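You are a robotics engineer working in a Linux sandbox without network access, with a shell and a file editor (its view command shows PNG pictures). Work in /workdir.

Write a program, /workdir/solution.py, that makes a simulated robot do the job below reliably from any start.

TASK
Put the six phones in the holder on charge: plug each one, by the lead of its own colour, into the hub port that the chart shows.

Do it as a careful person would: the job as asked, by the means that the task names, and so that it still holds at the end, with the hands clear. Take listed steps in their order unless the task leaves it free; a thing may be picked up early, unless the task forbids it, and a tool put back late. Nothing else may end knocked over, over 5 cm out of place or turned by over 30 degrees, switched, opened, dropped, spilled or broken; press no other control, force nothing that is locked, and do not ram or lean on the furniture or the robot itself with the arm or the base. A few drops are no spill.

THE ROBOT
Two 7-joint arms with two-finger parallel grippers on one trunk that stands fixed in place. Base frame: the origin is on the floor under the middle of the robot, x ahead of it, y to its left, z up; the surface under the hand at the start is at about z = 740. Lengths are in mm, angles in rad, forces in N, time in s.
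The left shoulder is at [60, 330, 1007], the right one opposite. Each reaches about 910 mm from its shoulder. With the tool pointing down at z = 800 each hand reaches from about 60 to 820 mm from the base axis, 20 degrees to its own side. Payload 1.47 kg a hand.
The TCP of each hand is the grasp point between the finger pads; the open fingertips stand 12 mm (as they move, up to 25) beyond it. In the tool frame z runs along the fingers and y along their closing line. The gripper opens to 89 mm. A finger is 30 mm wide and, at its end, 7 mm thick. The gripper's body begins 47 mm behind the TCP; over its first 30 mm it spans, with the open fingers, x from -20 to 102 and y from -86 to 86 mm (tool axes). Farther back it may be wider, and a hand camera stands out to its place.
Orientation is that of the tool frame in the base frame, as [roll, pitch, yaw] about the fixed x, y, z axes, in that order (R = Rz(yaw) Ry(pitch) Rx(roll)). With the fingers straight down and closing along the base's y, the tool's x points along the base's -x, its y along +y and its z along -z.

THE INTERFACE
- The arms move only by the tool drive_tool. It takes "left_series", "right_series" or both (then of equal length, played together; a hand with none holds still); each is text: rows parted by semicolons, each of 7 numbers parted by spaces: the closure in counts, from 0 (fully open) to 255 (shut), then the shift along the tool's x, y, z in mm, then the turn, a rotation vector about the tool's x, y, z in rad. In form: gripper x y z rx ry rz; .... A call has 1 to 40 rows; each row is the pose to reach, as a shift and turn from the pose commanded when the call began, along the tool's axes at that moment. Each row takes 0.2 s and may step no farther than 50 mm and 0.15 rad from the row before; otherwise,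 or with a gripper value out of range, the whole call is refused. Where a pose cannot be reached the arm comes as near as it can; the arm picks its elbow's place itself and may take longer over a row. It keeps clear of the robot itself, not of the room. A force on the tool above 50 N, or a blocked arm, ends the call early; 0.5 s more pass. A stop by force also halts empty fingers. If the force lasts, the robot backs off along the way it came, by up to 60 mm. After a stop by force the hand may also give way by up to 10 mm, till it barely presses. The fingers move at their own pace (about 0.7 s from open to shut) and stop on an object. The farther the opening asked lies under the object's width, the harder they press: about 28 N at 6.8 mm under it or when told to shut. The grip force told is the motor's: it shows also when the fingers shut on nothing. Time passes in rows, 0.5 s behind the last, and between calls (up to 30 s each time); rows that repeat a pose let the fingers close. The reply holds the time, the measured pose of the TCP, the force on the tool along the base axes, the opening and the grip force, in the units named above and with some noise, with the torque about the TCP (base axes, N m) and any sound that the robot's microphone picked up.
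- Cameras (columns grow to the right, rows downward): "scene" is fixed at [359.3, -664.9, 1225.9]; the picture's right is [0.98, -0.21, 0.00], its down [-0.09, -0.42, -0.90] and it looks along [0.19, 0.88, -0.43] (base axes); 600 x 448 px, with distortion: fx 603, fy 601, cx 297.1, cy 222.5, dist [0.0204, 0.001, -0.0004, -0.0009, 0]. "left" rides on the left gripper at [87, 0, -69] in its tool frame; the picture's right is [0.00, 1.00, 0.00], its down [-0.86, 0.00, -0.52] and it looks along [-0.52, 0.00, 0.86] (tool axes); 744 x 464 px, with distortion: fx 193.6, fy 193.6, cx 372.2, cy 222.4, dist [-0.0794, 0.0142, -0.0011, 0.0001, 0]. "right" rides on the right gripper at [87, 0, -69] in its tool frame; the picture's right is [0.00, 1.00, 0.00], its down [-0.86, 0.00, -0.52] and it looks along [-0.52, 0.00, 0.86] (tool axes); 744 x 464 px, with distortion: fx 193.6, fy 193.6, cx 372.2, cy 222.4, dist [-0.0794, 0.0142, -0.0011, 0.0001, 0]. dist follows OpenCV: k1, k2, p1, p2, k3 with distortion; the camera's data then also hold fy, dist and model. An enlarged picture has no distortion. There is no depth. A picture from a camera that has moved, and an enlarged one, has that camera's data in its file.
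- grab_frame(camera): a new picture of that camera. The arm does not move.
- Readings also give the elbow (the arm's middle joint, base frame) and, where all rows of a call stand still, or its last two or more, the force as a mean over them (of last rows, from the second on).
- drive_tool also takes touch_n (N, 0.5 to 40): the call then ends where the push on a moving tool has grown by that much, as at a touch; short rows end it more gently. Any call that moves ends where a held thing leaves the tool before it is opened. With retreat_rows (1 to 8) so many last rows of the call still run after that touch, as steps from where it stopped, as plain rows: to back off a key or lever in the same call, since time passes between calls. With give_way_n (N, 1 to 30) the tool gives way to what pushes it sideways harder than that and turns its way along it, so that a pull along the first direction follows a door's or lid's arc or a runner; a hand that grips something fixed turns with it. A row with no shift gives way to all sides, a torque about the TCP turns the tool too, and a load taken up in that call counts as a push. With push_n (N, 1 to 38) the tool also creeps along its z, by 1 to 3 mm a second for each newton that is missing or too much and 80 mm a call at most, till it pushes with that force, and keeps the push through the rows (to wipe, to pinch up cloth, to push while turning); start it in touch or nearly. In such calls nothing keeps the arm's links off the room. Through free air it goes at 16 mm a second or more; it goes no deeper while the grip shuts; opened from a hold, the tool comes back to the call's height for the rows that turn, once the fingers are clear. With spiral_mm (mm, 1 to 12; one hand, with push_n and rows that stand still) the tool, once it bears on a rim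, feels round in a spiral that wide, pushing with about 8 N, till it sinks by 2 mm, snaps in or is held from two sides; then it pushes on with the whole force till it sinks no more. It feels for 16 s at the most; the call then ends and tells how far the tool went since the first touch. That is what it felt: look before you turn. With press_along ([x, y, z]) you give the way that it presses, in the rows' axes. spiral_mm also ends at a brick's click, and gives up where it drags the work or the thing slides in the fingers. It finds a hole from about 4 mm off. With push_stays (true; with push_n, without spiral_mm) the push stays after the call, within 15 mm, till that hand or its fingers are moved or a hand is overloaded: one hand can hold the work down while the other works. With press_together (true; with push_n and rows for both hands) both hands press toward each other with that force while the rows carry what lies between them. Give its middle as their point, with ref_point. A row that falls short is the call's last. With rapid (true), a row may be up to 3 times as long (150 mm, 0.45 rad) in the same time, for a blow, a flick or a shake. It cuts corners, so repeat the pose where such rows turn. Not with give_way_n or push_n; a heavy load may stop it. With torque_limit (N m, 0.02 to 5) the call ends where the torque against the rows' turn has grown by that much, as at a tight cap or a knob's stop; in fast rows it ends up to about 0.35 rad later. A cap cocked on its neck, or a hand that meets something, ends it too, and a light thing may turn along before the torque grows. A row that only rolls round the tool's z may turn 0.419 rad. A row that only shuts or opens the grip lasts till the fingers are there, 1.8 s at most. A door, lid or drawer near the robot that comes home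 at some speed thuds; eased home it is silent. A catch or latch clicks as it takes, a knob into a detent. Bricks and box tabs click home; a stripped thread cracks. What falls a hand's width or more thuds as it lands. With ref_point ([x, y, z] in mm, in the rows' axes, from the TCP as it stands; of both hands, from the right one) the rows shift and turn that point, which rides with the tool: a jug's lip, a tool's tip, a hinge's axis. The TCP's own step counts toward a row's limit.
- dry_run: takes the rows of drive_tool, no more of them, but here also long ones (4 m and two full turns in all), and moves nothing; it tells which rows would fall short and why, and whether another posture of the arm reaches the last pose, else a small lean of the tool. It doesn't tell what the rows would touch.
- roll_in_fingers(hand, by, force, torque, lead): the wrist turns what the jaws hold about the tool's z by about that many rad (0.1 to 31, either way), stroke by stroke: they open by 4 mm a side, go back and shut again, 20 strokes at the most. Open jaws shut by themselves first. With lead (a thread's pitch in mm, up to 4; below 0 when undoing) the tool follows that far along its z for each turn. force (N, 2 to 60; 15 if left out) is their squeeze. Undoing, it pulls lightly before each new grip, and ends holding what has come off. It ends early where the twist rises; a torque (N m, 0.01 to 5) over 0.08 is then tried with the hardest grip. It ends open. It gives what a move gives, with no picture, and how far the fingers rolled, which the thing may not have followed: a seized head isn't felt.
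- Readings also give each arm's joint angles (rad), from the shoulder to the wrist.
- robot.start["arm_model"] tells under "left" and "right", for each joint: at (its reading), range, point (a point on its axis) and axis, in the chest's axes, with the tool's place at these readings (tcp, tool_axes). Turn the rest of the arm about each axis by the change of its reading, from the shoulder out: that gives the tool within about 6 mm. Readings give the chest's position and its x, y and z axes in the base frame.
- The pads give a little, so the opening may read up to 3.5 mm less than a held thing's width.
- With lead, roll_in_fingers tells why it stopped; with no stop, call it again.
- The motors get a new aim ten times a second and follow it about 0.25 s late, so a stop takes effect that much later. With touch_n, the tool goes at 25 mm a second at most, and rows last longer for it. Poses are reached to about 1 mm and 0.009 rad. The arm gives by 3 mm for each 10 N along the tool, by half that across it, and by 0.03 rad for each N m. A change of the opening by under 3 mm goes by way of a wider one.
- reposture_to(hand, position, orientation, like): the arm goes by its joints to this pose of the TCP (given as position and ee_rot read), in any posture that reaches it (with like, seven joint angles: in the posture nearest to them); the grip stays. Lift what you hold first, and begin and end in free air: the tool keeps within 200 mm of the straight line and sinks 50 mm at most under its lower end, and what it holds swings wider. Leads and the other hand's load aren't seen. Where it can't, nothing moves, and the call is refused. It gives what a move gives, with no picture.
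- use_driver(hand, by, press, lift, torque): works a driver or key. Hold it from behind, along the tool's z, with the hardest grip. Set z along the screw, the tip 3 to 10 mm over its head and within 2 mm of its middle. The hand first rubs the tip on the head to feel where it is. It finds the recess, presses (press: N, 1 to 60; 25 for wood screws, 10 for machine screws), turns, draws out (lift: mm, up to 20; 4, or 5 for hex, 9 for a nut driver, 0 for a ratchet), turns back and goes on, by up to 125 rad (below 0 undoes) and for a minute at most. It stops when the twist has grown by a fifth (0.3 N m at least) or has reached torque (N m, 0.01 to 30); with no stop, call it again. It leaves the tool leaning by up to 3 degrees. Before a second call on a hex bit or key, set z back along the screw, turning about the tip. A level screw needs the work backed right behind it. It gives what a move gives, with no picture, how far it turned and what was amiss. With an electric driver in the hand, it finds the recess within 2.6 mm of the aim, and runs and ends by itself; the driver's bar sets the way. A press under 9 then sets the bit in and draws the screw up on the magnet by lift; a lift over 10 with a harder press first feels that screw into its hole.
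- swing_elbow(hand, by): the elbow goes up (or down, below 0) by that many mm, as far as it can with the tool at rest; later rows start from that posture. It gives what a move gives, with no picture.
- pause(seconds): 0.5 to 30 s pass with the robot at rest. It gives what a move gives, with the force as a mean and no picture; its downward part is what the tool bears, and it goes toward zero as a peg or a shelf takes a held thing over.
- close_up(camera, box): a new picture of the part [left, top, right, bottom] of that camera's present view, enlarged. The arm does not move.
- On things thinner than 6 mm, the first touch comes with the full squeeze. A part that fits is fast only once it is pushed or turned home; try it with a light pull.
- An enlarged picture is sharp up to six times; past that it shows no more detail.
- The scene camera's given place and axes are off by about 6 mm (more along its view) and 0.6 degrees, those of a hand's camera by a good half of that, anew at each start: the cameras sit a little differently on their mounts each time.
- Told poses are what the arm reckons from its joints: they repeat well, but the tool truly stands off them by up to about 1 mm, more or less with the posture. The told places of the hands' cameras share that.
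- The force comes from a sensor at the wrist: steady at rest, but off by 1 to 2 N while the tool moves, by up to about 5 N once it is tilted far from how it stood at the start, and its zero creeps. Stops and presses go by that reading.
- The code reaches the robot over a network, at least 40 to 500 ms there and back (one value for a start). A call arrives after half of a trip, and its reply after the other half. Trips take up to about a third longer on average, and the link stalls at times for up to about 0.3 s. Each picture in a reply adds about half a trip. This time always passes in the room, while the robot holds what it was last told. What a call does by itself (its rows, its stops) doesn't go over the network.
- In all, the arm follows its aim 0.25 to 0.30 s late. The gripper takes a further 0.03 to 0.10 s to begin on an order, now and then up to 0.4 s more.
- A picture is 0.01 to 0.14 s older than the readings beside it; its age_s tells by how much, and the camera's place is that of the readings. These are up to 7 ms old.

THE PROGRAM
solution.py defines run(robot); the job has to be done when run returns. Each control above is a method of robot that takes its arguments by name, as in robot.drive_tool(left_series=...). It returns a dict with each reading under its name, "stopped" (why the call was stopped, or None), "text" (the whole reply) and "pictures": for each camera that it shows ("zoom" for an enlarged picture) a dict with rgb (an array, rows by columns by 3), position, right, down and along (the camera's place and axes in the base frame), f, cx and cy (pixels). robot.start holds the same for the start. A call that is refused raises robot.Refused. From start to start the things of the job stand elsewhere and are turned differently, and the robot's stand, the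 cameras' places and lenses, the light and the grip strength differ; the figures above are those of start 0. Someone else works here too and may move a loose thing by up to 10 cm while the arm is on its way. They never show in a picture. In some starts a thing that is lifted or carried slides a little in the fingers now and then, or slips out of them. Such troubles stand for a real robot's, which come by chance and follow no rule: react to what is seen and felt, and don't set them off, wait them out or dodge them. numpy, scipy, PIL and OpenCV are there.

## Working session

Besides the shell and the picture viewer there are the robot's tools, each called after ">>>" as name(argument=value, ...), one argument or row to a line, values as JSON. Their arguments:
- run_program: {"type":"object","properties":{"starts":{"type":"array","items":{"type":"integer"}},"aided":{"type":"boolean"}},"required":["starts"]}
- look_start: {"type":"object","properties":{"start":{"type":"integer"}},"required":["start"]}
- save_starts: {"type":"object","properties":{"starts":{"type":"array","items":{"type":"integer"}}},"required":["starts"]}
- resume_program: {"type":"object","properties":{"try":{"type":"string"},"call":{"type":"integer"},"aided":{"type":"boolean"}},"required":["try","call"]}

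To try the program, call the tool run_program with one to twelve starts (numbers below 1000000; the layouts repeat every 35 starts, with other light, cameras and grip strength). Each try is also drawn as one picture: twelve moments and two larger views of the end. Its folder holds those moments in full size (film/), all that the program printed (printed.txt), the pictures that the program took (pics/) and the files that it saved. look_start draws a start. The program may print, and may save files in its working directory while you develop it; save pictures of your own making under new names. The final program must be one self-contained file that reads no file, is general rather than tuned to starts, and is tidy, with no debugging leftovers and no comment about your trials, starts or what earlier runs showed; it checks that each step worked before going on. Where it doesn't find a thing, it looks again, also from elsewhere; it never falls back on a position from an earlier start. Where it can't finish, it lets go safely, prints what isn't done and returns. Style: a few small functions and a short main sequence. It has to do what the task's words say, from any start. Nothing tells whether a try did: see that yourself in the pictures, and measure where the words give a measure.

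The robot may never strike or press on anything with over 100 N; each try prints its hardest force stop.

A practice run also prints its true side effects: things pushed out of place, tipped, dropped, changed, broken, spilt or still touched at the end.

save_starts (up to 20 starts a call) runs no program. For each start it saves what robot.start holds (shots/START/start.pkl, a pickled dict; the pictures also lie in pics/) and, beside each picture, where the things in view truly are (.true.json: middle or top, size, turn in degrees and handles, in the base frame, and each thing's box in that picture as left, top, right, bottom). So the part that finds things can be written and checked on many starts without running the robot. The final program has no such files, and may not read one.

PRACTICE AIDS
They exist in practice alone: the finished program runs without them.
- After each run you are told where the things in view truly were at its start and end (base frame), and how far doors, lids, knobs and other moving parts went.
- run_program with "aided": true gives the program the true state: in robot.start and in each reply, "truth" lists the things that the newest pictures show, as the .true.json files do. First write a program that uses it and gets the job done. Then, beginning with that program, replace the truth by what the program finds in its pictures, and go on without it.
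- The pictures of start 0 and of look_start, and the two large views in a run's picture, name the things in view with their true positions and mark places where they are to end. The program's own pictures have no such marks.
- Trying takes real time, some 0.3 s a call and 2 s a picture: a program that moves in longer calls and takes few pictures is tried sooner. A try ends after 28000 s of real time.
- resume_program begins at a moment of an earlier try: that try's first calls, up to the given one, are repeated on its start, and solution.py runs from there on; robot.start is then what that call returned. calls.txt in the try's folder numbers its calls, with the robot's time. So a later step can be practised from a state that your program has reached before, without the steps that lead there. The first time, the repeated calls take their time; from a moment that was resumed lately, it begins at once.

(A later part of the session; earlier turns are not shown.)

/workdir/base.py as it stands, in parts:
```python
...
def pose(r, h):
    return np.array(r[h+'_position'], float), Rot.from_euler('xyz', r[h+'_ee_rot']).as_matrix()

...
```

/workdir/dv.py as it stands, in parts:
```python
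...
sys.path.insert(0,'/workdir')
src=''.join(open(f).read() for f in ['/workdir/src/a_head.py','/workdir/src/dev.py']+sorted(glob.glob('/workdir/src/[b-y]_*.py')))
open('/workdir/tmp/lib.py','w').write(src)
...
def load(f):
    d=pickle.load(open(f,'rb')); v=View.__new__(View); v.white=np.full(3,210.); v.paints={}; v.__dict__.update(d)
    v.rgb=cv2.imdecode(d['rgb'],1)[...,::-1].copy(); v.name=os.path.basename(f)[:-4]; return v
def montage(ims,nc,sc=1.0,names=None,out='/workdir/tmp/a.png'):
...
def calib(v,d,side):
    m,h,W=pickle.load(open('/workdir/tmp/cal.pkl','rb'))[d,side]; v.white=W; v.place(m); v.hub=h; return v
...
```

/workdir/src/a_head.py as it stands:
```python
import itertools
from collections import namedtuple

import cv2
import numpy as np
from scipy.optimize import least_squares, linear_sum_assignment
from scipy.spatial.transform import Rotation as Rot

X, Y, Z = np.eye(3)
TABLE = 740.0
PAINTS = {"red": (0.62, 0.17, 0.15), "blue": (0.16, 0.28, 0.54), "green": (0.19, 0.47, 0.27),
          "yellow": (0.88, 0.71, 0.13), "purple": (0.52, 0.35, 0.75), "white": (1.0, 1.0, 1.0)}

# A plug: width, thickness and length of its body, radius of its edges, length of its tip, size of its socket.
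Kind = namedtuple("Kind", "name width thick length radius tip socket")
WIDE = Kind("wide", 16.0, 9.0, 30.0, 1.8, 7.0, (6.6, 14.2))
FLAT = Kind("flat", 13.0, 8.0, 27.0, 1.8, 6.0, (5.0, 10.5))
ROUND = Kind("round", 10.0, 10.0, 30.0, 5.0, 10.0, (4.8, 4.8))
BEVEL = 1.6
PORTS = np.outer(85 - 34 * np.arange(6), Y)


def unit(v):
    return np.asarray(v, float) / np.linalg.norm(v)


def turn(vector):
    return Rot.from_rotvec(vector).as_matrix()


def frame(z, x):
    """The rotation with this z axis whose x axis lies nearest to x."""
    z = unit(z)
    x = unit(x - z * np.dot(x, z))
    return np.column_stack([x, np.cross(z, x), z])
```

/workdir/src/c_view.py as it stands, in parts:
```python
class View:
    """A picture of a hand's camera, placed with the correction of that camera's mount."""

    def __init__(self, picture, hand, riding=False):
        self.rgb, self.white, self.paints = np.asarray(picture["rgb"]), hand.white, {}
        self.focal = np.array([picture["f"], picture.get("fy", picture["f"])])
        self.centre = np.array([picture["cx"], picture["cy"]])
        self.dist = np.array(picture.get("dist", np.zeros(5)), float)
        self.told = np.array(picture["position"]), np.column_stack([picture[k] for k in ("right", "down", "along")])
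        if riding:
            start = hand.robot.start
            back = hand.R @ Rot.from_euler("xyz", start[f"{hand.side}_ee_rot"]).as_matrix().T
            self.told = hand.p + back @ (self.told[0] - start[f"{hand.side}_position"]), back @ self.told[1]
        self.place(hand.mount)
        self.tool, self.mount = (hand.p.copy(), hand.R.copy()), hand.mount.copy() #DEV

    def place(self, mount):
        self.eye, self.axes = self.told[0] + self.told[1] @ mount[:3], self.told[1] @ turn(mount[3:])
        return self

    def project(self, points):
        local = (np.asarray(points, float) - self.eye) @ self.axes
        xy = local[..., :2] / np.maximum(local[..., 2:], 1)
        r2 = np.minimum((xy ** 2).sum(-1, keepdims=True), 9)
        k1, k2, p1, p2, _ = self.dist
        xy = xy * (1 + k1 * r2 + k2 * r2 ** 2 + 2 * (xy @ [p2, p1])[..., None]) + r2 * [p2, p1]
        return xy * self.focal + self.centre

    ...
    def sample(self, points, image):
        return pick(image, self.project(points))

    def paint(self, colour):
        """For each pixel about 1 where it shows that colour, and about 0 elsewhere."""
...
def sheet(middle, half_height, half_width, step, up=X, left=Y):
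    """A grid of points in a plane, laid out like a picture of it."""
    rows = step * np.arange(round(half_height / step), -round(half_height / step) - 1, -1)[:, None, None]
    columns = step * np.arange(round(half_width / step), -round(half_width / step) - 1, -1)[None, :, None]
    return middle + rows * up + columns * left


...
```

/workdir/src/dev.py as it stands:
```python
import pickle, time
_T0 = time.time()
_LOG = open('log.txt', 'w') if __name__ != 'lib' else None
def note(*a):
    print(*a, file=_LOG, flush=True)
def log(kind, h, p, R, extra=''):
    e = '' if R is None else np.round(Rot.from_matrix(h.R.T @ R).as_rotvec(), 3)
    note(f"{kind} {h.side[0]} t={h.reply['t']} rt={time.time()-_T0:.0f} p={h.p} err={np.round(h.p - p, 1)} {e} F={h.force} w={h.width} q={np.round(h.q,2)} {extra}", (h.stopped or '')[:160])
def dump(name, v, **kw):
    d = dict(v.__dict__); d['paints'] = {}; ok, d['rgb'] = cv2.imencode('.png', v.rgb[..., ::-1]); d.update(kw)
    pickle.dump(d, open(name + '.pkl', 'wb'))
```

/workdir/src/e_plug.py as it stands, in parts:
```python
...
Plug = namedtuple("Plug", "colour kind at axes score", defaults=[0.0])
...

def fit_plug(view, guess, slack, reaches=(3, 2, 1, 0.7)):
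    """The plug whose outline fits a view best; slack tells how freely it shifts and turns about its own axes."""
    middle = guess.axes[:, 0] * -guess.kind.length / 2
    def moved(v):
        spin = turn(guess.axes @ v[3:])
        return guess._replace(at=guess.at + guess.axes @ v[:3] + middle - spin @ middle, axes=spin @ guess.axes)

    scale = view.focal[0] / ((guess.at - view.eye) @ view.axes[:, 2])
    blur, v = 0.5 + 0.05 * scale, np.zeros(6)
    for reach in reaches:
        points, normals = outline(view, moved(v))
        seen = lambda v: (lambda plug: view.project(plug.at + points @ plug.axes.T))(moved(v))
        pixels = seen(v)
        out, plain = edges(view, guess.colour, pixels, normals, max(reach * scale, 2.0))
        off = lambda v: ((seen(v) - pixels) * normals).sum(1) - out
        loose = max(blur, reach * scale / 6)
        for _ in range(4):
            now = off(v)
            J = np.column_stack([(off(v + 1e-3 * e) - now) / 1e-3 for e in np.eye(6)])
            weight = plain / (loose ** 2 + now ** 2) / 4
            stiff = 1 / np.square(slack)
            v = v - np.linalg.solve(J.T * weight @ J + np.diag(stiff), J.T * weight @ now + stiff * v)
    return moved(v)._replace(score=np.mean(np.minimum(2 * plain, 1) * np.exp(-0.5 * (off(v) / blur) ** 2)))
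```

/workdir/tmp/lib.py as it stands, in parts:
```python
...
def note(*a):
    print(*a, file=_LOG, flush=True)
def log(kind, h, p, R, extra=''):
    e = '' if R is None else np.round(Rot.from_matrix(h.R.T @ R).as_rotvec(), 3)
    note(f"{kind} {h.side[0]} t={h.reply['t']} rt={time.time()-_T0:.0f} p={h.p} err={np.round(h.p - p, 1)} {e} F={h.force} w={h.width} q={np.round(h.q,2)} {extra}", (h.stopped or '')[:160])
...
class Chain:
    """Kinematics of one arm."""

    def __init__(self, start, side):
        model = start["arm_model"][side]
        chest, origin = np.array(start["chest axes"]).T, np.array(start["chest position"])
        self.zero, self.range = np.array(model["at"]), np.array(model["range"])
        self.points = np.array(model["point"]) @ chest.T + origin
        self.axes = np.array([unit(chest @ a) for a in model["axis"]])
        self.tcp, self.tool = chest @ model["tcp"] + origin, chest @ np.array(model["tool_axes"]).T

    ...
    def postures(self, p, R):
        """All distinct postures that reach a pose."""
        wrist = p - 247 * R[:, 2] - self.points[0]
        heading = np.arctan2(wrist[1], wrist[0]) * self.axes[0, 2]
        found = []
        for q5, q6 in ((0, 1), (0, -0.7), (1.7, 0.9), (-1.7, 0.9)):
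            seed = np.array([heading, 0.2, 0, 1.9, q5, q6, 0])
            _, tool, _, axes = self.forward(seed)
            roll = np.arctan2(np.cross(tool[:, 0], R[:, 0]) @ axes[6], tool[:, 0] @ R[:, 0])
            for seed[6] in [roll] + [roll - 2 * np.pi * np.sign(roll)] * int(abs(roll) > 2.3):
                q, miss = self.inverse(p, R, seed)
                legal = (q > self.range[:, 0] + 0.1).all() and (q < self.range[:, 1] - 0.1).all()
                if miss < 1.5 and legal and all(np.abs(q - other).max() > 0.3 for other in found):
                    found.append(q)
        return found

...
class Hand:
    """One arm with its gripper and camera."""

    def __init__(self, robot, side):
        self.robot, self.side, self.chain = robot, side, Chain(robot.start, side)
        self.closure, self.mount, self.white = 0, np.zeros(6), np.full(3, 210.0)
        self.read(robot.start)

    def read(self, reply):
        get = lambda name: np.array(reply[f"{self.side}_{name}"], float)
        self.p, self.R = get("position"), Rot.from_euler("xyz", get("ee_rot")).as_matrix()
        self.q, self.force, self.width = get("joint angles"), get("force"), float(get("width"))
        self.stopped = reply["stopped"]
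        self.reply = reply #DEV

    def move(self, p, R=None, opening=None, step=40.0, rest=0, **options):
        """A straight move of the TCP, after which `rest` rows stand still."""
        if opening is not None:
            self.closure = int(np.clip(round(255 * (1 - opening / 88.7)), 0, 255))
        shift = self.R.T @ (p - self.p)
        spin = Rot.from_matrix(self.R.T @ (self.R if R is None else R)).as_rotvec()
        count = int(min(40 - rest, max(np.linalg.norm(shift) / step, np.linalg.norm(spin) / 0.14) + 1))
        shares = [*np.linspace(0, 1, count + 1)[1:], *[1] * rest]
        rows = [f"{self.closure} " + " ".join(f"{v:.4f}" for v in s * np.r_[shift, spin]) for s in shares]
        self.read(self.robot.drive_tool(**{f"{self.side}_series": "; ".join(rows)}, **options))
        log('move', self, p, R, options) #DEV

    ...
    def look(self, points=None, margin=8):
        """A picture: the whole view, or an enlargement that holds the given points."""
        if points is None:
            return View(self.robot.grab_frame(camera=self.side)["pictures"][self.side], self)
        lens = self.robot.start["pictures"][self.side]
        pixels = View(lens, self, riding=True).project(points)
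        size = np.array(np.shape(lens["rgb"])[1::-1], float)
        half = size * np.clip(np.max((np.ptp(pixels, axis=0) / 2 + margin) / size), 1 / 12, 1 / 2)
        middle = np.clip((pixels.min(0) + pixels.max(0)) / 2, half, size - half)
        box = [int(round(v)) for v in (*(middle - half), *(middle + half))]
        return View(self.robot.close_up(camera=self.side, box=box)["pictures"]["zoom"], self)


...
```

```bash
cd /workdir
python3 - <<'E'
s=open('src/a_head.py').read()
s=s.replace('''WIDE = Kind("wide", 16.0, 9.0, 30.0, 1.8, 7.0, (6.6, 14.2))
FLAT = Kind("flat", 13.0, 8.0, 27.0, 1.8, 6.0, (5.0, 10.5))
ROUND = Kind("round", 10.0, 10.0, 30.0, 5.0, 10.0, (4.8, 4.8))
BEVEL = 1.6
''','''WIDE = Kind("wide", 16.05, 9.0, 28.0, 1.9, 9.0, (6.6, 14.2))
FLAT = Kind("flat", 13.1, 8.0, 26.0, 1.9, 7.0, (5.0, 10.5))
ROUND = Kind("round", 10.15, 10.15, 27.5, 5.07, 12.0, (4.8, 4.8))
BEVEL = 1.8
''')
open('src/a_head.py','w').write(s)
E
cat > src/b_arm.py <<'E'
class Chain:
    """Kinematics of one arm."""

    def __init__(self, start, side):
        model = start["arm_model"][side]
        chest, origin = np.array(start["chest axes"]).T, np.array(start["chest position"])
        self.zero, self.range = np.array(model["at"]), np.array(model["range"])
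        self.points = np.array(model["point"]) @ chest.T + origin
        self.axes = np.array([unit(chest @ a) for a in model["axis"]])
        self.tcp, self.tool = chest @ model["tcp"] + origin, chest @ np.array(model["tool_axes"]).T

    def forward(self, q):
        R, t, points, axes = np.eye(3), np.zeros(3), [], []
        for point, axis, step in zip(self.points, self.axes, turn(self.axes * (q - self.zero)[:, None])):
            points.append(R @ point + t)
            axes.append(R @ axis)
            t, R = t + R @ (point - step @ point), R @ step
        return R @ self.tcp + t, R @ self.tool, np.array(points), np.array(axes)

    def inverse(self, p, R, seed, wall):
        """Joints near the seed for a pose, clear of their limits and of the wall, and how far they miss it."""
        q, low, high = seed.copy(), self.range[:, 0] + 0.3, self.range[:, 1] - 0.3
        stay = np.array([1, 1, 4, 1, 1, 1, 1.0])
        for _ in range(60):
            at, tool, points, axes = self.forward(q)
            miss = np.r_[p - at, 300 * Rot.from_matrix(R @ tool.T).as_rotvec()]
            J = np.vstack([np.cross(axes, at - points).T, 300 * axes.T])
            over = np.clip(q, low, high) - q
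            elbow = points[3] + 100 * axes[3]
            outward, beyond = np.cross(axes, elbow - points)[:, 1] * (np.arange(7) < 3), elbow[1] + 75 - wall
            H = J.T @ J + np.diag(stay + 400 * (over != 0) + 30) + 0.01 * np.outer(outward, outward) * (beyond > 0)
            step = np.linalg.solve(H, J.T @ miss + stay * (seed - q) + 400 * over - 0.01 * outward * max(beyond, 0))
            q = q + step * min(1, 0.4 / np.abs(step).max())
            if np.abs(step).max() < 1e-3:
                break
        return q, np.linalg.norm(miss)

    def strain(self, q):
        """How awkward a posture is: near a limit, wrist straight, elbow low or far out."""
        elbow = self.forward(q)[2][3]
        room = np.minimum(q - self.range[:, 0], self.range[:, 1] - q)
        shortfalls = [*(6 * (0.45 - room)), 8 * (0.4 - abs(q[5])), (1080 - elbow[2]) / 50, (abs(elbow[1]) - 400) / 25]
        return np.sum(np.maximum(shortfalls, 0) ** 2) + 0.2 * q[2] ** 2

    def postures(self, p, R, wall):
        """All distinct postures that reach a pose."""
        wrist = p - 247 * R[:, 2] - self.points[0]
        heading, found = np.arctan2(wrist[1], wrist[0]) * self.axes[0, 2], []
        for swivel, (q5, q6) in itertools.product((0, 0.9, -0.9), ((0, 1), (0, -0.7), (1.7, 0.9), (-1.7, 0.9))):
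            seed = np.array([heading - swivel, 0.3, swivel, 1.9, q5, q6, 0])
            _, tool, _, axes = self.forward(seed)
            roll = np.arctan2(np.cross(tool[:, 0], R[:, 0]) @ axes[6], tool[:, 0] @ R[:, 0])
            for seed[6] in [roll] + [roll - 2 * np.pi * np.sign(roll)] * int(abs(roll) > 2.3):
                q, miss = self.inverse(p, R, seed, wall)
                legal = (q > self.range[:, 0] + 0.12).all() and (q < self.range[:, 1] - 0.12).all()
                if miss < 2.5 and legal and all(np.abs(q - other).max() > 0.4 for other in found):
                    found.append(q)
        return found

    def balls(self, q, opening):
        """Middles and radii of balls that cover the hand, the wrist and the elbow."""
        p, R, points, axes = self.forward(q)
        middles, radii = hand_balls(p, R, opening)
        arm = [points[5] + 45 * axes[5], points[5] - 45 * axes[5], points[3], points[3] + 100 * axes[3]]
        return np.vstack([middles, arm]), np.r_[radii, 45, 45, 55, 55]

    def route(self, q0, q1, arch, wall, depth=2):
        """Postures from q0 to q1 between which the TCP keeps to a line that arches up by so much."""
        middle = (self.forward(q0)[0] + self.forward(q1)[0]) / 2 + arch * Z
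        at, tool = self.forward((q0 + q1) / 2)[:2]
        if depth == 0 or (np.linalg.norm(at - middle) < 30 and np.abs(q1 - q0).max() < 2.5):
            return [q1]
        q = self.inverse(middle, tool, (q0 + q1) / 2, wall)[0]
        q = np.clip(q, self.range[:, 0] + 0.1, self.range[:, 1] - 0.1)
        return self.route(q0, q, arch / 4, wall, depth - 1) + self.route(q, q1, arch / 4, wall, depth - 1)


def hand_balls(p, R, opening):
    half = opening / 2
    side = [(11, half + 3.5, 20, 4), (-11, half + 3.5, 20, 4), (8, half + 7, 8, 7.5), (-8, half + 7, 8, 7.5),
            (0, half + 6, -16, 14), (0, 0.7 * half + 44, -42, 12), (0, 26, -68, 27), (0, 20, -115, 34)]
    balls = np.array([(x, s * y, z, r) for x, y, z, r in side for s in (1, -1)]
                     + [(-40, 0, -98, 24), (95, 0, -80, 24), (0, 0, -175, 45), (0, 0, -247, 45)])
    return p + balls[:, :3] @ R.T, balls[:, 3]


class Hand:
    """One arm with its gripper and camera."""

    def __init__(self, robot, side, bench):
        self.robot, self.side, self.bench, self.chain = robot, side, bench, Chain(robot.start, side)
        self.sign, self.closure = 1 if side == "left" else -1, 0
        self.mount, self.white = np.zeros(6), np.full(3, 210.0)
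        self.read(robot.start)
        self.lens = robot.start["pictures"][side]
        eye, axes = View(self.lens, self).told
        self.camera = self.R.T @ (eye - self.p), self.R.T @ axes

    def read(self, reply):
        get = lambda name: np.array(reply[f"{self.side}_{name}"], float)
        self.p, self.R = get("position"), Rot.from_euler("xyz", get("ee_rot")).as_matrix()
        self.q, self.force, self.width = get("joint angles"), get("force"), float(get("width"))
        self.stopped = reply["stopped"]
        self.reply = reply #DEV

    def move(self, p=None, R=None, opening=None, step=35.0, rest=0, **options):
        """A straight move of the TCP, after which `rest` rows stand still."""
        if opening is not None:
            self.closure = int(np.clip(round(255 * (1 - opening / 88.7)), 0, 255))
        shift = np.zeros(3) if p is None else self.R.T @ (p - self.p)
        spin = np.zeros(3) if R is None else Rot.from_matrix(self.R.T @ R).as_rotvec()
        count = int(min(40 - rest, max(np.linalg.norm(shift) / step, np.linalg.norm(spin) / 0.14) + 1))
        shares = [*np.linspace(0, 1, count + 1)[1:], *[1] * rest]
        rows = [f"{self.closure} " + " ".join(f"{v:.4f}" for v in s * np.r_[shift, spin]) for s in shares]
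        self.read(self.robot.drive_tool(**{f"{self.side}_series": "; ".join(rows)}, **options))
        log('move', self, p, R, options) #DEV

    def room(self, q, opening=None):
        """How far a posture stays from everything on the bench."""
        middles, radii = self.chain.balls(q, self.width if opening is None else opening)
        return min((self.bench.distance(middles) - radii).min(), (middles[:, 2] - radii).min() - TABLE)

    def plan(self, goals):
        """The postures of the easiest clear route to one of the goal postures, or None."""
        routes = []
        for goal in sorted(goals, key=lambda q: self.chain.strain(q) + 0.2 * np.abs(q - self.q).sum())[:6]:
            ends = min(self.room(self.q), self.room(goal), 17) - 5
            for arch in (0, 60, 130, 200):
                route = self.chain.route(self.q, goal, arch, self.bench.wall)
                path = np.vstack([np.linspace(a, b, 7) for a, b in zip([self.q] + route, route)])
                if min(self.room(q) for q in path) > ends:
                    tools = Rot.from_matrix([self.chain.forward(q)[1] for q in path])
                    effort = 0.1 * np.abs(np.diff(path, axis=0)).sum() + (tools[1:] * tools[:-1].inv()).magnitude().sum()
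                    routes.append((self.chain.strain(goal) + 0.5 * effort + arch / 100, route))
                    break
        return min(routes, key=lambda r: r[0])[1] if routes else None

    def travel(self, p, R, goals=None):
        """A move through free air to a pose; tells whether it got there."""
        goals = self.chain.postures(p, R, self.bench.wall) if goals is None else goals
        route = self.plan([q for q in goals if self.room(q) > 3])
        for q in route or []:
            at, tool = (p, R) if q is route[-1] else self.chain.forward(q)[:2]
            try:
                self.read(self.robot.reposture_to(hand=self.side, position=at.tolist(), like=q.tolist(),
                                                  orientation=Rot.from_matrix(tool).as_euler("xyz").tolist()))
            except self.robot.Refused as why:
                note('REFUSED', why) #DEV
                return False
            log('repo', self, at, tool, np.round(q - self.q, 2)) #DEV
            if self.stopped:
                return False
        if route is None: note('NOROUTE', self.side, p, R.ravel(), len(goals), [round(self.room(q)) for q in goals]) #DEV
        return route is not None

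    def aim(self, eye, target, up=X):
        """Carries the camera to a place from which it looks at a target."""
        R = frame(target - eye, np.cross(target - eye, up)) @ self.camera[1].T
        return self.travel(eye - R @ self.camera[0], R)

    def look(self, points, margin=6):
        """An enlarged picture that holds the given points."""
        whole = View(self.lens, self)
        whole.told = self.p + self.R @ self.camera[0], self.R @ self.camera[1]
        pixels, size = whole.place(self.mount).project(points), np.array(whole.rgb.shape[1::-1], float)
        half = size * np.clip(np.max((np.ptp(pixels, axis=0) / 2 + margin) / size), 1 / 12, 0.4)
        middle = np.clip((pixels.min(0) + pixels.max(0)) / 2, half, size - half)
        box = [int(round(v)) for v in (*(middle - half), *(middle + half))]
        reply = self.robot.close_up(camera=self.side, box=box)
        self.read(reply)
        return View(reply["pictures"]["zoom"], self)


E
python3 - <<'E'
s=open('/workdir/src/c_view.py').read()
s=s.replace('''    def __init__(self, picture, hand, riding=False):''','''    def __init__(self, picture, hand):''')
i=s.index('        if riding:'); j=s.index('        self.place(hand.mount)')
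s=s[:i]+s[j:]
s=s.replace('''        self.tool, self.mount = (hand.p.copy(), hand.R.copy()), hand.mount.copy() #DEV
''','''        self.tool, self.mount, self.truths = (hand.p.copy(), hand.R.copy()), hand.mount.copy(), hand.reply.get('truth') #DEV
''')
s+='''def around(middle, *half):
    """The corners of a box."""
    return middle + np.array(list(itertools.product(*[(-h, h) for h in half])))


'''
open('/workdir/src/c_view.py','w').write(s)
E
cat > src/d_bench.py <<'E'
class Bench:
    """What stands on the table, as boxes: the hub, the holder, the phones, seated plugs, the chart and the wall."""

    def __init__(self):
        self.hub, self.heading, self.wall, self.ends, self.boxes = None, 0.0, 450.0, [], np.full((1, 2, 3), -1e4)

    def update(self):
        self.wall = self.hub[1] + 435
        floor = lambda at, low, high: [[*(at[:2] + low), 0], at + high]
        boxes = [floor(self.hub, [-41, -107], [31, 107, 0]), floor(self.hub, [275, -330], [900, 900, 900]),
                 floor(self.hub, [-900, 435], [900, 900, 900]), floor(self.hub, [-170, -900], [900, -350, -5])]
        tops = np.array([end.at for end in self.ends if end.kind is not WIDE])
        if len(tops) < len(PAINTS):
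            boxes.append(floor(self.hub, [125, -235], [195, 235, 105]))
        else:
            boxes += [floor(top, [-8, -42], [8, 42, 0]) for top in tops]
            boxes.append([[*(tops.min(0)[:2] - [27, 44]), 0], [*(tops.max(0)[:2] + [30, 44]), TABLE + 51]])
        boxes += [floor(end.at, [-6, -8], [6, 8, 45]) for end in self.ends if end.done]
        self.boxes = np.array(boxes)

    def distance(self, points):
        """How far points lie from the nearest box; below zero within one."""
        out = np.maximum(self.boxes[:, 0] - points[:, None], points[:, None] - self.boxes[:, 1])
        return (np.linalg.norm(np.maximum(out, 0), axis=-1) + np.minimum(out.max(-1), 0)).min(1)

    def landing(self, eye, point, height):
        """Where a thing of that height would lie if it shows in line with a point; None if it would hang."""
        levels = np.arange(TABLE + 70, TABLE - 0.5, -1.0)
        line = eye + (point - eye) * ((levels + height - eye[2]) / (point[2] - eye[2]))[:, None]
        inside = np.r_[self.distance(line - height * Z) < 0, True]
        at = line[max(inside.argmax() - 1, 0)]
        resting = at[2] < TABLE + 1 + height or self.distance(at[None] - (height + 2) * Z)[0] < -0.5
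        sight = np.linspace(at + 3 * Z, eye, 80)
        return at if resting and self.distance(sight).min() > 0 else None


E
cat >> src/e_plug.py <<'E'
def likely_places(image, count=4):
    """Rows, columns and headings at which a map of paint, one pixel a millimetre, looks like a lying plug."""
    x, y, _ = sheet(np.zeros(3), 28, 28, 1.0).transpose(2, 0, 1)
    headings, scores = np.radians(np.arange(0, 180, 15)), []
    for heading in headings:
        along, across = abs(x * np.cos(heading) + y * np.sin(heading)), abs(y * np.cos(heading) - x * np.sin(heading))
        body = (along < 13) & (across < 5)
        beside = (along < 22) & (across > np.where(along < 18, 10, 4.5)) & (across < 13)
        scores.append(cv2.filter2D(image, -1, (body / body.sum() - beside / beside.sum()).astype(np.float32)))
    best, places = np.max(scores, axis=0), []
    while len(places) < count and best.max() > 0.42:
        row, column = np.unravel_index(best.argmax(), best.shape)
        places.append((row, column, headings[np.argmax([score[row, column] for score in scores])]))
        cv2.circle(best, (int(column), int(row)), 13, 0, -1)
    return places


def facing(view, plug):
    """The plug turned so that its lead is behind it, scored down if no lead shows."""
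    def tail(plug):
        strip = sheet(plug.at - (plug.kind.length + 11) * plug.axes[:, 0], 8, 2, 1.0, *plug.axes.T[:2])
        return view.sample(strip, view.paint(plug.colour)).max(1).mean()

    other = plug._replace(at=plug.at - plug.kind.length * plug.axes[:, 0], axes=plug.axes * [-1, -1, 1])
    best = max(plug, other, key=tail)
    body = sheet(best.at - best.kind.length / 2 * best.axes[:, 0], 11, 3, 1.0, *best.axes.T[:2])
    filled = view.sample(body, view.paint(plug.colour)).mean()
    return best._replace(score=best.score * min(1, 0.4 + tail(best)) * min(1, 0.3 + filled))


def lying_plugs(view, bench, colour, kinds):
    """The plugs of one colour that a view shows lying about."""
    grid = sheet(np.array([*bench.hub[:2] + [30, 0], TABLE + 5]), 250, 440, 1.0)
    found = []
    for row, column, heading in likely_places(view.sample(grid, view.paint(colour))):
        middle, axes = bench.landing(view.eye, grid[row, column], 4.5), turn(Z * heading)
        if middle is not None:
            guesses = [Plug(colour, kind, middle + axes[:, 0] * kind.length / 2, axes) for kind in kinds]
            fits = [facing(view, fit_plug(view, g, [5, 5, 2, 0.1, 0.05, 0.2], (4, 3, 2, 1.2))) for g in guesses]
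            found.append(max(fits, key=lambda plug: plug.score))
    return found


E
cat > tmp/lp.py <<'E'
from dv import *
cal=pickle.load(open('tmp/cal.pkl','rb'))
ims=[];nm=[]
import time
for f in sorted(glob.glob('runs/00[78]_*/*_table?.pkl')):
    d=os.path.dirname(f); side=os.path.basename(f).split('_')[0]
    if (d,side) not in cal: continue
    v=calib(load(f),d,side); T=pickle.load(open(d+'/truth.pkl','rb'))
    b=Bench(); b.hub=v.hub; b.update()
    b.boxes[4]=[[*(v.hub[:2]+[130,-228]),0],v.hub+[190,228,15]]; b.boxes=np.vstack([b.boxes,[[[*(v.hub[:2]+[150,-225]),0],v.hub+[168,225,100]]]])
    s=f'{d[9:]} {v.name}:'; t0=time.time()
    for c in (('red','blue','green') if side=='left' else ('yellow','white','purple')):
        for p in lying_plugs(v,b,c,(WIDE,ROUND if c in('blue','white') else FLAT)):
            t=T.get(f"{c} {'wide' if p.kind is WIDE else 'small'} plug"); e='?'
            if t:
                yaw=np.radians(t['yaw']+90); a=np.array([np.cos(yaw),np.sin(yaw),0]); at=np.array(t['centre'])+a*(t['size'][2]/2-p.kind.tip)
                e='' if np.linalg.norm(at-p.at)<4 and a@p.axes[:,0]>0.99 else f' BAD({np.linalg.norm(at-p.at):.0f},{a@p.axes[:,0]:.2f})'
            s+=f' {c[0]}{p.kind.name[0]}{p.score:.2f}{e}'
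    print(s)
print(time.time()-t0)
E
python3 tmp/lp.py
```

```text
start0 left_table0: rw0.83 rf0.83 rf0.46 BAD(34,1.00) rf0.42 BAD(11,1.00) bw0.69 br0.79 br0.45 BAD(9,1.00) gf0.76 gw0.77 gf0.26 BAD(38,-0.97)
start0 left_table1: rf0.82 rw0.88 rf0.32 BAD(37,-0.97) bw0.70 br0.82 br0.49 BAD(11,1.00) br0.33 BAD(40,1.00) gw0.72 gf0.76 gf0.33 BAD(37,1.00)
start0 right_table0: yf0.87 yw0.88 wr0.28 BAD(111,-0.14) wr0.24 BAD(130,-0.15) wr0.25 BAD(172,0.19) wr0.24 BAD(119,-0.15) pw0.77? pf0.63? pf0.39?
start0 right_table1: yf0.87 yw0.80 wr0.13 BAD(133,0.22) wr0.11 BAD(143,0.22) ww0.57 wr0.83 pw0.84? pf0.81?
start14 left_table0: rw0.88 rf0.47 rf0.21 BAD(38,-0.97) br0.77 bw0.65 br0.41 BAD(42,-0.99) gf0.84 gw0.80
start14 left_table1: rf0.65 rw0.86 br0.82 bw0.72 br0.60 BAD(10,1.00) gw0.76 gf0.76 gf0.43 BAD(36,1.00)
start14 right_table0: yf0.86 yw0.87 yf0.49 BAD(7,1.00) wr0.27 BAD(217,-0.30) wr0.32 BAD(175,0.30) ww0.86
start14 right_table1: yf0.86 yw0.88 wr0.41 BAD(175,0.31) wr0.37 BAD(197,0.32) wr0.31 BAD(227,-0.30) pf0.71? pf0.38?
start12 left_table0: rf0.81 rw0.87 rf0.36 BAD(38,-0.97) bw0.78 br0.37 bw0.47 BAD(9,1.00) gw0.77 gf0.74 gf0.32 BAD(39,1.00)
start12 left_table1: rf0.85 rw0.83 bw0.76 br0.65 bw0.36 BAD(10,1.00) gw0.76 gf0.77
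start12 right_table0: yf0.87 yw0.88 wr0.28 BAD(121,-0.33) wr0.23 BAD(141,-0.34) wr0.26 BAD(130,-0.35) wr0.21 BAD(149,-0.33) pw0.75? pf0.47? pf0.27?
start12 right_table1: yw0.90 yf0.88 ww0.67 wr0.86 wr0.38 BAD(170,0.94) ww0.36 BAD(7,1.00) pf0.74? pw0.62?
start16 right_table0: yf0.88 yw0.85 wr0.30 BAD(155,-0.04) wr0.37 BAD(174,-0.05) wr0.26 BAD(173,-0.06) wr0.21 BAD(189,-0.06) pf0.70? pw0.80? pf0.29?
start16 right_table1: yf0.89 yw0.83 wr0.15 BAD(176,0.15) wr0.17 BAD(185,0.17) ww0.69 wr0.83 pf0.79? pf0.26?
start2 left_table0: rf0.85 rw0.87 rf0.35 BAD(35,-0.98) bw0.74 br0.77 br0.45 BAD(39,-0.99) gf0.74 gw0.71
start2 left_table1: rf0.86 rw0.84 bw0.74 br0.80 br0.41 BAD(12,0.99) gw0.72 gf0.71
start2 right_table0: yf0.85 yw0.87 wr0.26 BAD(154,-0.38) wr0.29 BAD(136,-0.37) wr0.24 BAD(169,-0.38) wr0.26 BAD(154,-0.38) pf0.70? pw0.81?
start2 right_table1: yw0.88 yf0.86 wr0.13 BAD(157,0.45) wr0.11 BAD(175,0.47) ww0.56 wr0.87 pf0.83?
start20 right_table0: yf0.67 yw0.86 yf0.31 BAD(36,-0.98) wr0.28 BAD(195,0.15) wr0.23 BAD(210,0.15) wr0.29 BAD(217,0.14) wr0.25 BAD(230,0.15) pf0.71? pf0.49? pf0.44?
start20 right_table1: yw0.84 yf0.87 ww0.73 BAD(4,1.00) wr0.12 BAD(217,-0.03) wr0.10 BAD(240,-0.00) wr0.78 BAD(6,1.00) pf0.60?
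start22 right_table0: yw0.89 yf0.89 wr0.25 BAD(121,0.34) wr0.22 BAD(183,-0.27) wr0.18 BAD(143,0.34) wr0.25 BAD(129,0.33) pw0.69? pf0.69? pf0.46?
start22 right_table1: yw0.88 yf0.85 wr0.84 ww0.65 wr0.10 BAD(153,-0.21) wr0.39 BAD(174,0.94) pf0.80? pf0.50?
start29 left_table0: rw0.88 rf0.87 rw0.48 BAD(8,1.00) bw0.85 br0.86 br0.60 BAD(7,1.00) gf0.66 gw0.73
start29 left_table1: rf0.84 rw0.88 br0.82 bw0.83 br0.51 BAD(12,1.00) gw0.76 gf0.70
start29 right_table0: yf0.87 yw0.89 wr0.20 BAD(166,-0.36) wr0.27 BAD(145,-0.36) wr0.29 BAD(149,-0.35) wr0.22 BAD(173,-0.35) pw0.77? pf0.52? pf0.28?
start29 right_table1: yw0.87 yf0.84 wr0.14 BAD(166,0.43) wr0.13 BAD(171,0.45) ww0.89 wr0.88 pf0.79? pw0.85?
start4 right_table0: yf0.86 yw0.87 wr0.23 BAD(183,0.09) wr0.22 BAD(206,0.01) wr0.25 BAD(184,-0.00) wr0.21 BAD(203,0.01) pf0.63? pf0.56? pf0.47?
start4 right_table1: yf0.82 yw0.80 ww0.87 wr0.86 wr0.39 BAD(239,1.00) wr0.55 BAD(5,1.00) pf0.83? pw0.84?
start8 right_table0: yf0.84 yf0.56 BAD(35,1.00) wr0.26 BAD(163,-0.34) wr0.18 BAD(223,0.45) wr0.21 BAD(182,-0.33) wr0.25 BAD(168,-0.33) pf0.71? pf0.49? pf0.30?
start8 right_table1: yf0.83 yw0.73 wr0.12 BAD(191,0.39) wr0.12 BAD(185,0.36) ww0.86 wr0.84 pf0.80? pw0.83?
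0.7929630279541016
```

```bash
cd /workdir; python3 - <<'E'
s=open('src/e_plug.py').read()
i=s.index('def lying_plugs')
s=s[:i]+'''def middle_of(plug):
    return plug.at - plug.kind.length / 2 * plug.axes[:, 0]


def settle(view, colour, kinds, middle, axes, slack):
    """The best fit of any of the kinds to a plug that lies about there."""
    guesses = [Plug(colour, kind, middle + axes[:, 0] * (kind.length / 2 + shift), axes)
               for kind in kinds for shift in (-5, 0, 5)]
    return max((facing(view, fit_plug(view, guess, slack)) for guess in guesses), key=lambda plug: plug.score)


def distinct(plugs):
    """The plugs without those that lie where a better one does."""
    kept = []
    for plug in sorted(plugs, key=lambda plug: -plug.score):
        if all(plug.colour != other.colour or np.linalg.norm(middle_of(plug) - middle_of(other)) > 14 for other in kept):
            kept.append(plug)
    return kept


def lying_plugs(view, bench, colour, kinds):
    """The plugs of one colour that a view shows lying about."""
    grid = sheet(np.array([*bench.hub[:2] + [30, 30], TABLE + 5]), 250, 410, 1.0)
    found = []
    for row, column, heading in likely_places(view.sample(grid, view.paint(colour))):
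        middle = bench.landing(view.eye, grid[row, column], 4.5)
        if middle is not None:
            found.append(settle(view, colour, kinds, middle, turn(Z * heading), [5, 5, 2, 0.1, 0.05, 0.2]))
    return distinct(plug for plug in found if plug.score > 0.45)


'''
s=s.replace('count=4','count=10').replace('reaches=(3, 2, 1, 0.7)','reaches=(3.5, 2, 1.2, 0.8)')
s=s.replace("body = sheet(best.at - best.kind.length / 2 * best.axes[:, 0], 11,","body = sheet(middle_of(best), 11,")
open('src/e_plug.py','w').write(s)
E
sed -i "s/^    s=f'{d\[9:\]}/    im=v.rgb.copy(); s=f'{d[9:]}/; s/^            t=T.get/            draw(v,p,im); t=T.get/" tmp/lp.py
cat >> tmp/lp.py <<'E'
E
python3 - <<'E'
s=open('/workdir/tmp/lp.py').read()
s=s.replace("    print(s)\n","    print(s)\n    if s.split(':')[0] in ('start8 right_table0','start20 right_table0','start4 right_table0','start12 right_table0'): ims.append(im); nm.append(s.split(':')[0])\n")+"montage(ims,2,1.0,nm)\n"
open('/workdir/tmp/lp.py','w').write(s)
E
python3 tmp/lp.py
```

```text
start0 left_table0: rf0.85 rw0.83 br0.82 bw0.68 gw0.78 gf0.77
start0 left_table1: rw0.87 rf0.83 br0.82 bw0.73 gf0.76 gw0.73
start0 right_table0: yw0.89 yf0.87 ww0.88 wr0.86 ww0.53 BAD(279,-0.15) wr0.47 BAD(286,0.99) pw0.77? pf0.67?
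start0 right_table1: yf0.88 yw0.79 wr0.84 ww0.75 ww0.46 BAD(142,0.13) ww0.45 BAD(339,-0.17) pw0.85? pf0.81?
start14 left_table0: rw0.89 rf0.48 br0.79 bw0.65 gf0.84 gw0.81
start14 left_table1: rw0.88 rf0.64 br0.82 bw0.73 gf0.76 gw0.76
start14 right_table0: yw0.87 yf0.86 ww0.87 wr0.87
start14 right_table1: yw0.89 yf0.86 ww0.88 wr0.85 wr0.49 BAD(326,0.96) wr0.47 BAD(173,0.28) pf0.71?
start12 left_table0: rw0.87 rf0.83 bw0.77 gw0.80 gf0.72
start12 left_table1: rf0.85 rw0.84 bw0.77 br0.66 gf0.77 gw0.77
start12 right_table0: yw0.88 yf0.87 ww0.89 wr0.87 ww0.56 BAD(273,-0.34) wr0.48 BAD(276,0.95) pw0.79? pf0.48?
start12 right_table1: yw0.90 yf0.89 wr0.87 ww0.66 ww0.46 BAD(169,0.33) pf0.75? pw0.64?
start16 right_table0: yf0.88 yw0.86 wr0.81 ww0.74 ww0.50 BAD(232,-0.08) wr0.50 BAD(256,1.00) pw0.81? pf0.71?
start16 right_table1: yf0.89 yw0.83 wr0.84 ww0.69 wr0.47 BAD(345,-0.05) ww0.45 BAD(101,0.07) pf0.79?
start2 left_table0: rw0.88 rf0.85 bw0.79 br0.79 gf0.75 gw0.70
start2 left_table1: rf0.87 rw0.85 br0.80 bw0.78 gw0.74 gf0.73
start2 right_table0: yw0.87 yf0.85 wr0.87 ww0.82 wr0.49 BAD(287,-0.93) ww0.48 BAD(206,0.36) wr0.48 BAD(276,0.93) pw0.82? pf0.72?
start2 right_table1: yw0.89 yf0.87 wr0.87 ww0.61 ww0.46 BAD(329,-0.38) pf0.84? pf0.50?
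start20 right_table0: yw0.88 yf0.65 wr0.87 ww0.83 ww0.53 BAD(209,0.13) ww0.48 BAD(210,0.99) ww0.46 BAD(173,0.15) pf0.73? pf0.49?
start20 right_table1: yf0.88 yw0.84 wr0.79 BAD(6,1.00) ww0.73 BAD(4,1.00) ww0.47 BAD(303,0.14) pf0.59?
start22 right_table0: yw0.90 yf0.90 wr0.86 ww0.79 ww0.51 BAD(258,0.34) wr0.47 BAD(271,0.93) pf0.69? pw0.69?
start22 right_table1: yw0.89 yf0.86 wr0.85 ww0.66 ww0.54 BAD(336,-0.93) ww0.47 BAD(319,0.96) ww0.46 BAD(125,-0.35) pf0.80? pf0.54?
start29 left_table0: rw0.88 rf0.87 br0.87 bw0.85 gf0.78 gw0.74
start29 left_table1: rw0.88 rf0.85 bw0.85 br0.83 gf0.73 gw0.70
start29 right_table0: yw0.89 yf0.87 ww0.90 wr0.88 ww0.48 BAD(256,-0.35) pw0.78? pf0.76?
start29 right_table1: yw0.87 yf0.85 yf0.66 BAD(90,-0.72) yf0.63 BAD(109,-0.71) ww0.89 wr0.88 ww0.52 BAD(300,0.93) ww0.51 BAD(328,-0.96) wr0.47 BAD(145,0.35) ww0.46 BAD(171,0.35) pw0.85? pf0.81?
start4 right_table0: yw0.88 yf0.86 ww0.90 wr0.86 ww0.51 BAD(304,-1.00) wr0.47 BAD(225,0.01) pf0.65? pf0.55?
start4 right_table1: yf0.82 yw0.80 ww0.87 wr0.86 ww0.47 BAD(272,0.00) wr0.46 BAD(125,-0.02) pw0.84? pf0.83?
start8 right_table0: yf0.86 yf0.57 BAD(35,1.00) ww0.89 wr0.87 ww0.54 BAD(241,-0.32) wr0.49 BAD(237,0.95) wr0.46 BAD(210,0.31) pw0.77? pf0.49?
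start8 right_table1: yf0.84 yw0.76 ww0.86 wr0.85 ww0.51 BAD(282,0.91) wr0.47 BAD(169,0.97) ww0.47 BAD(183,-0.31) pw0.83? pf0.81?
1.7993361949920654
```

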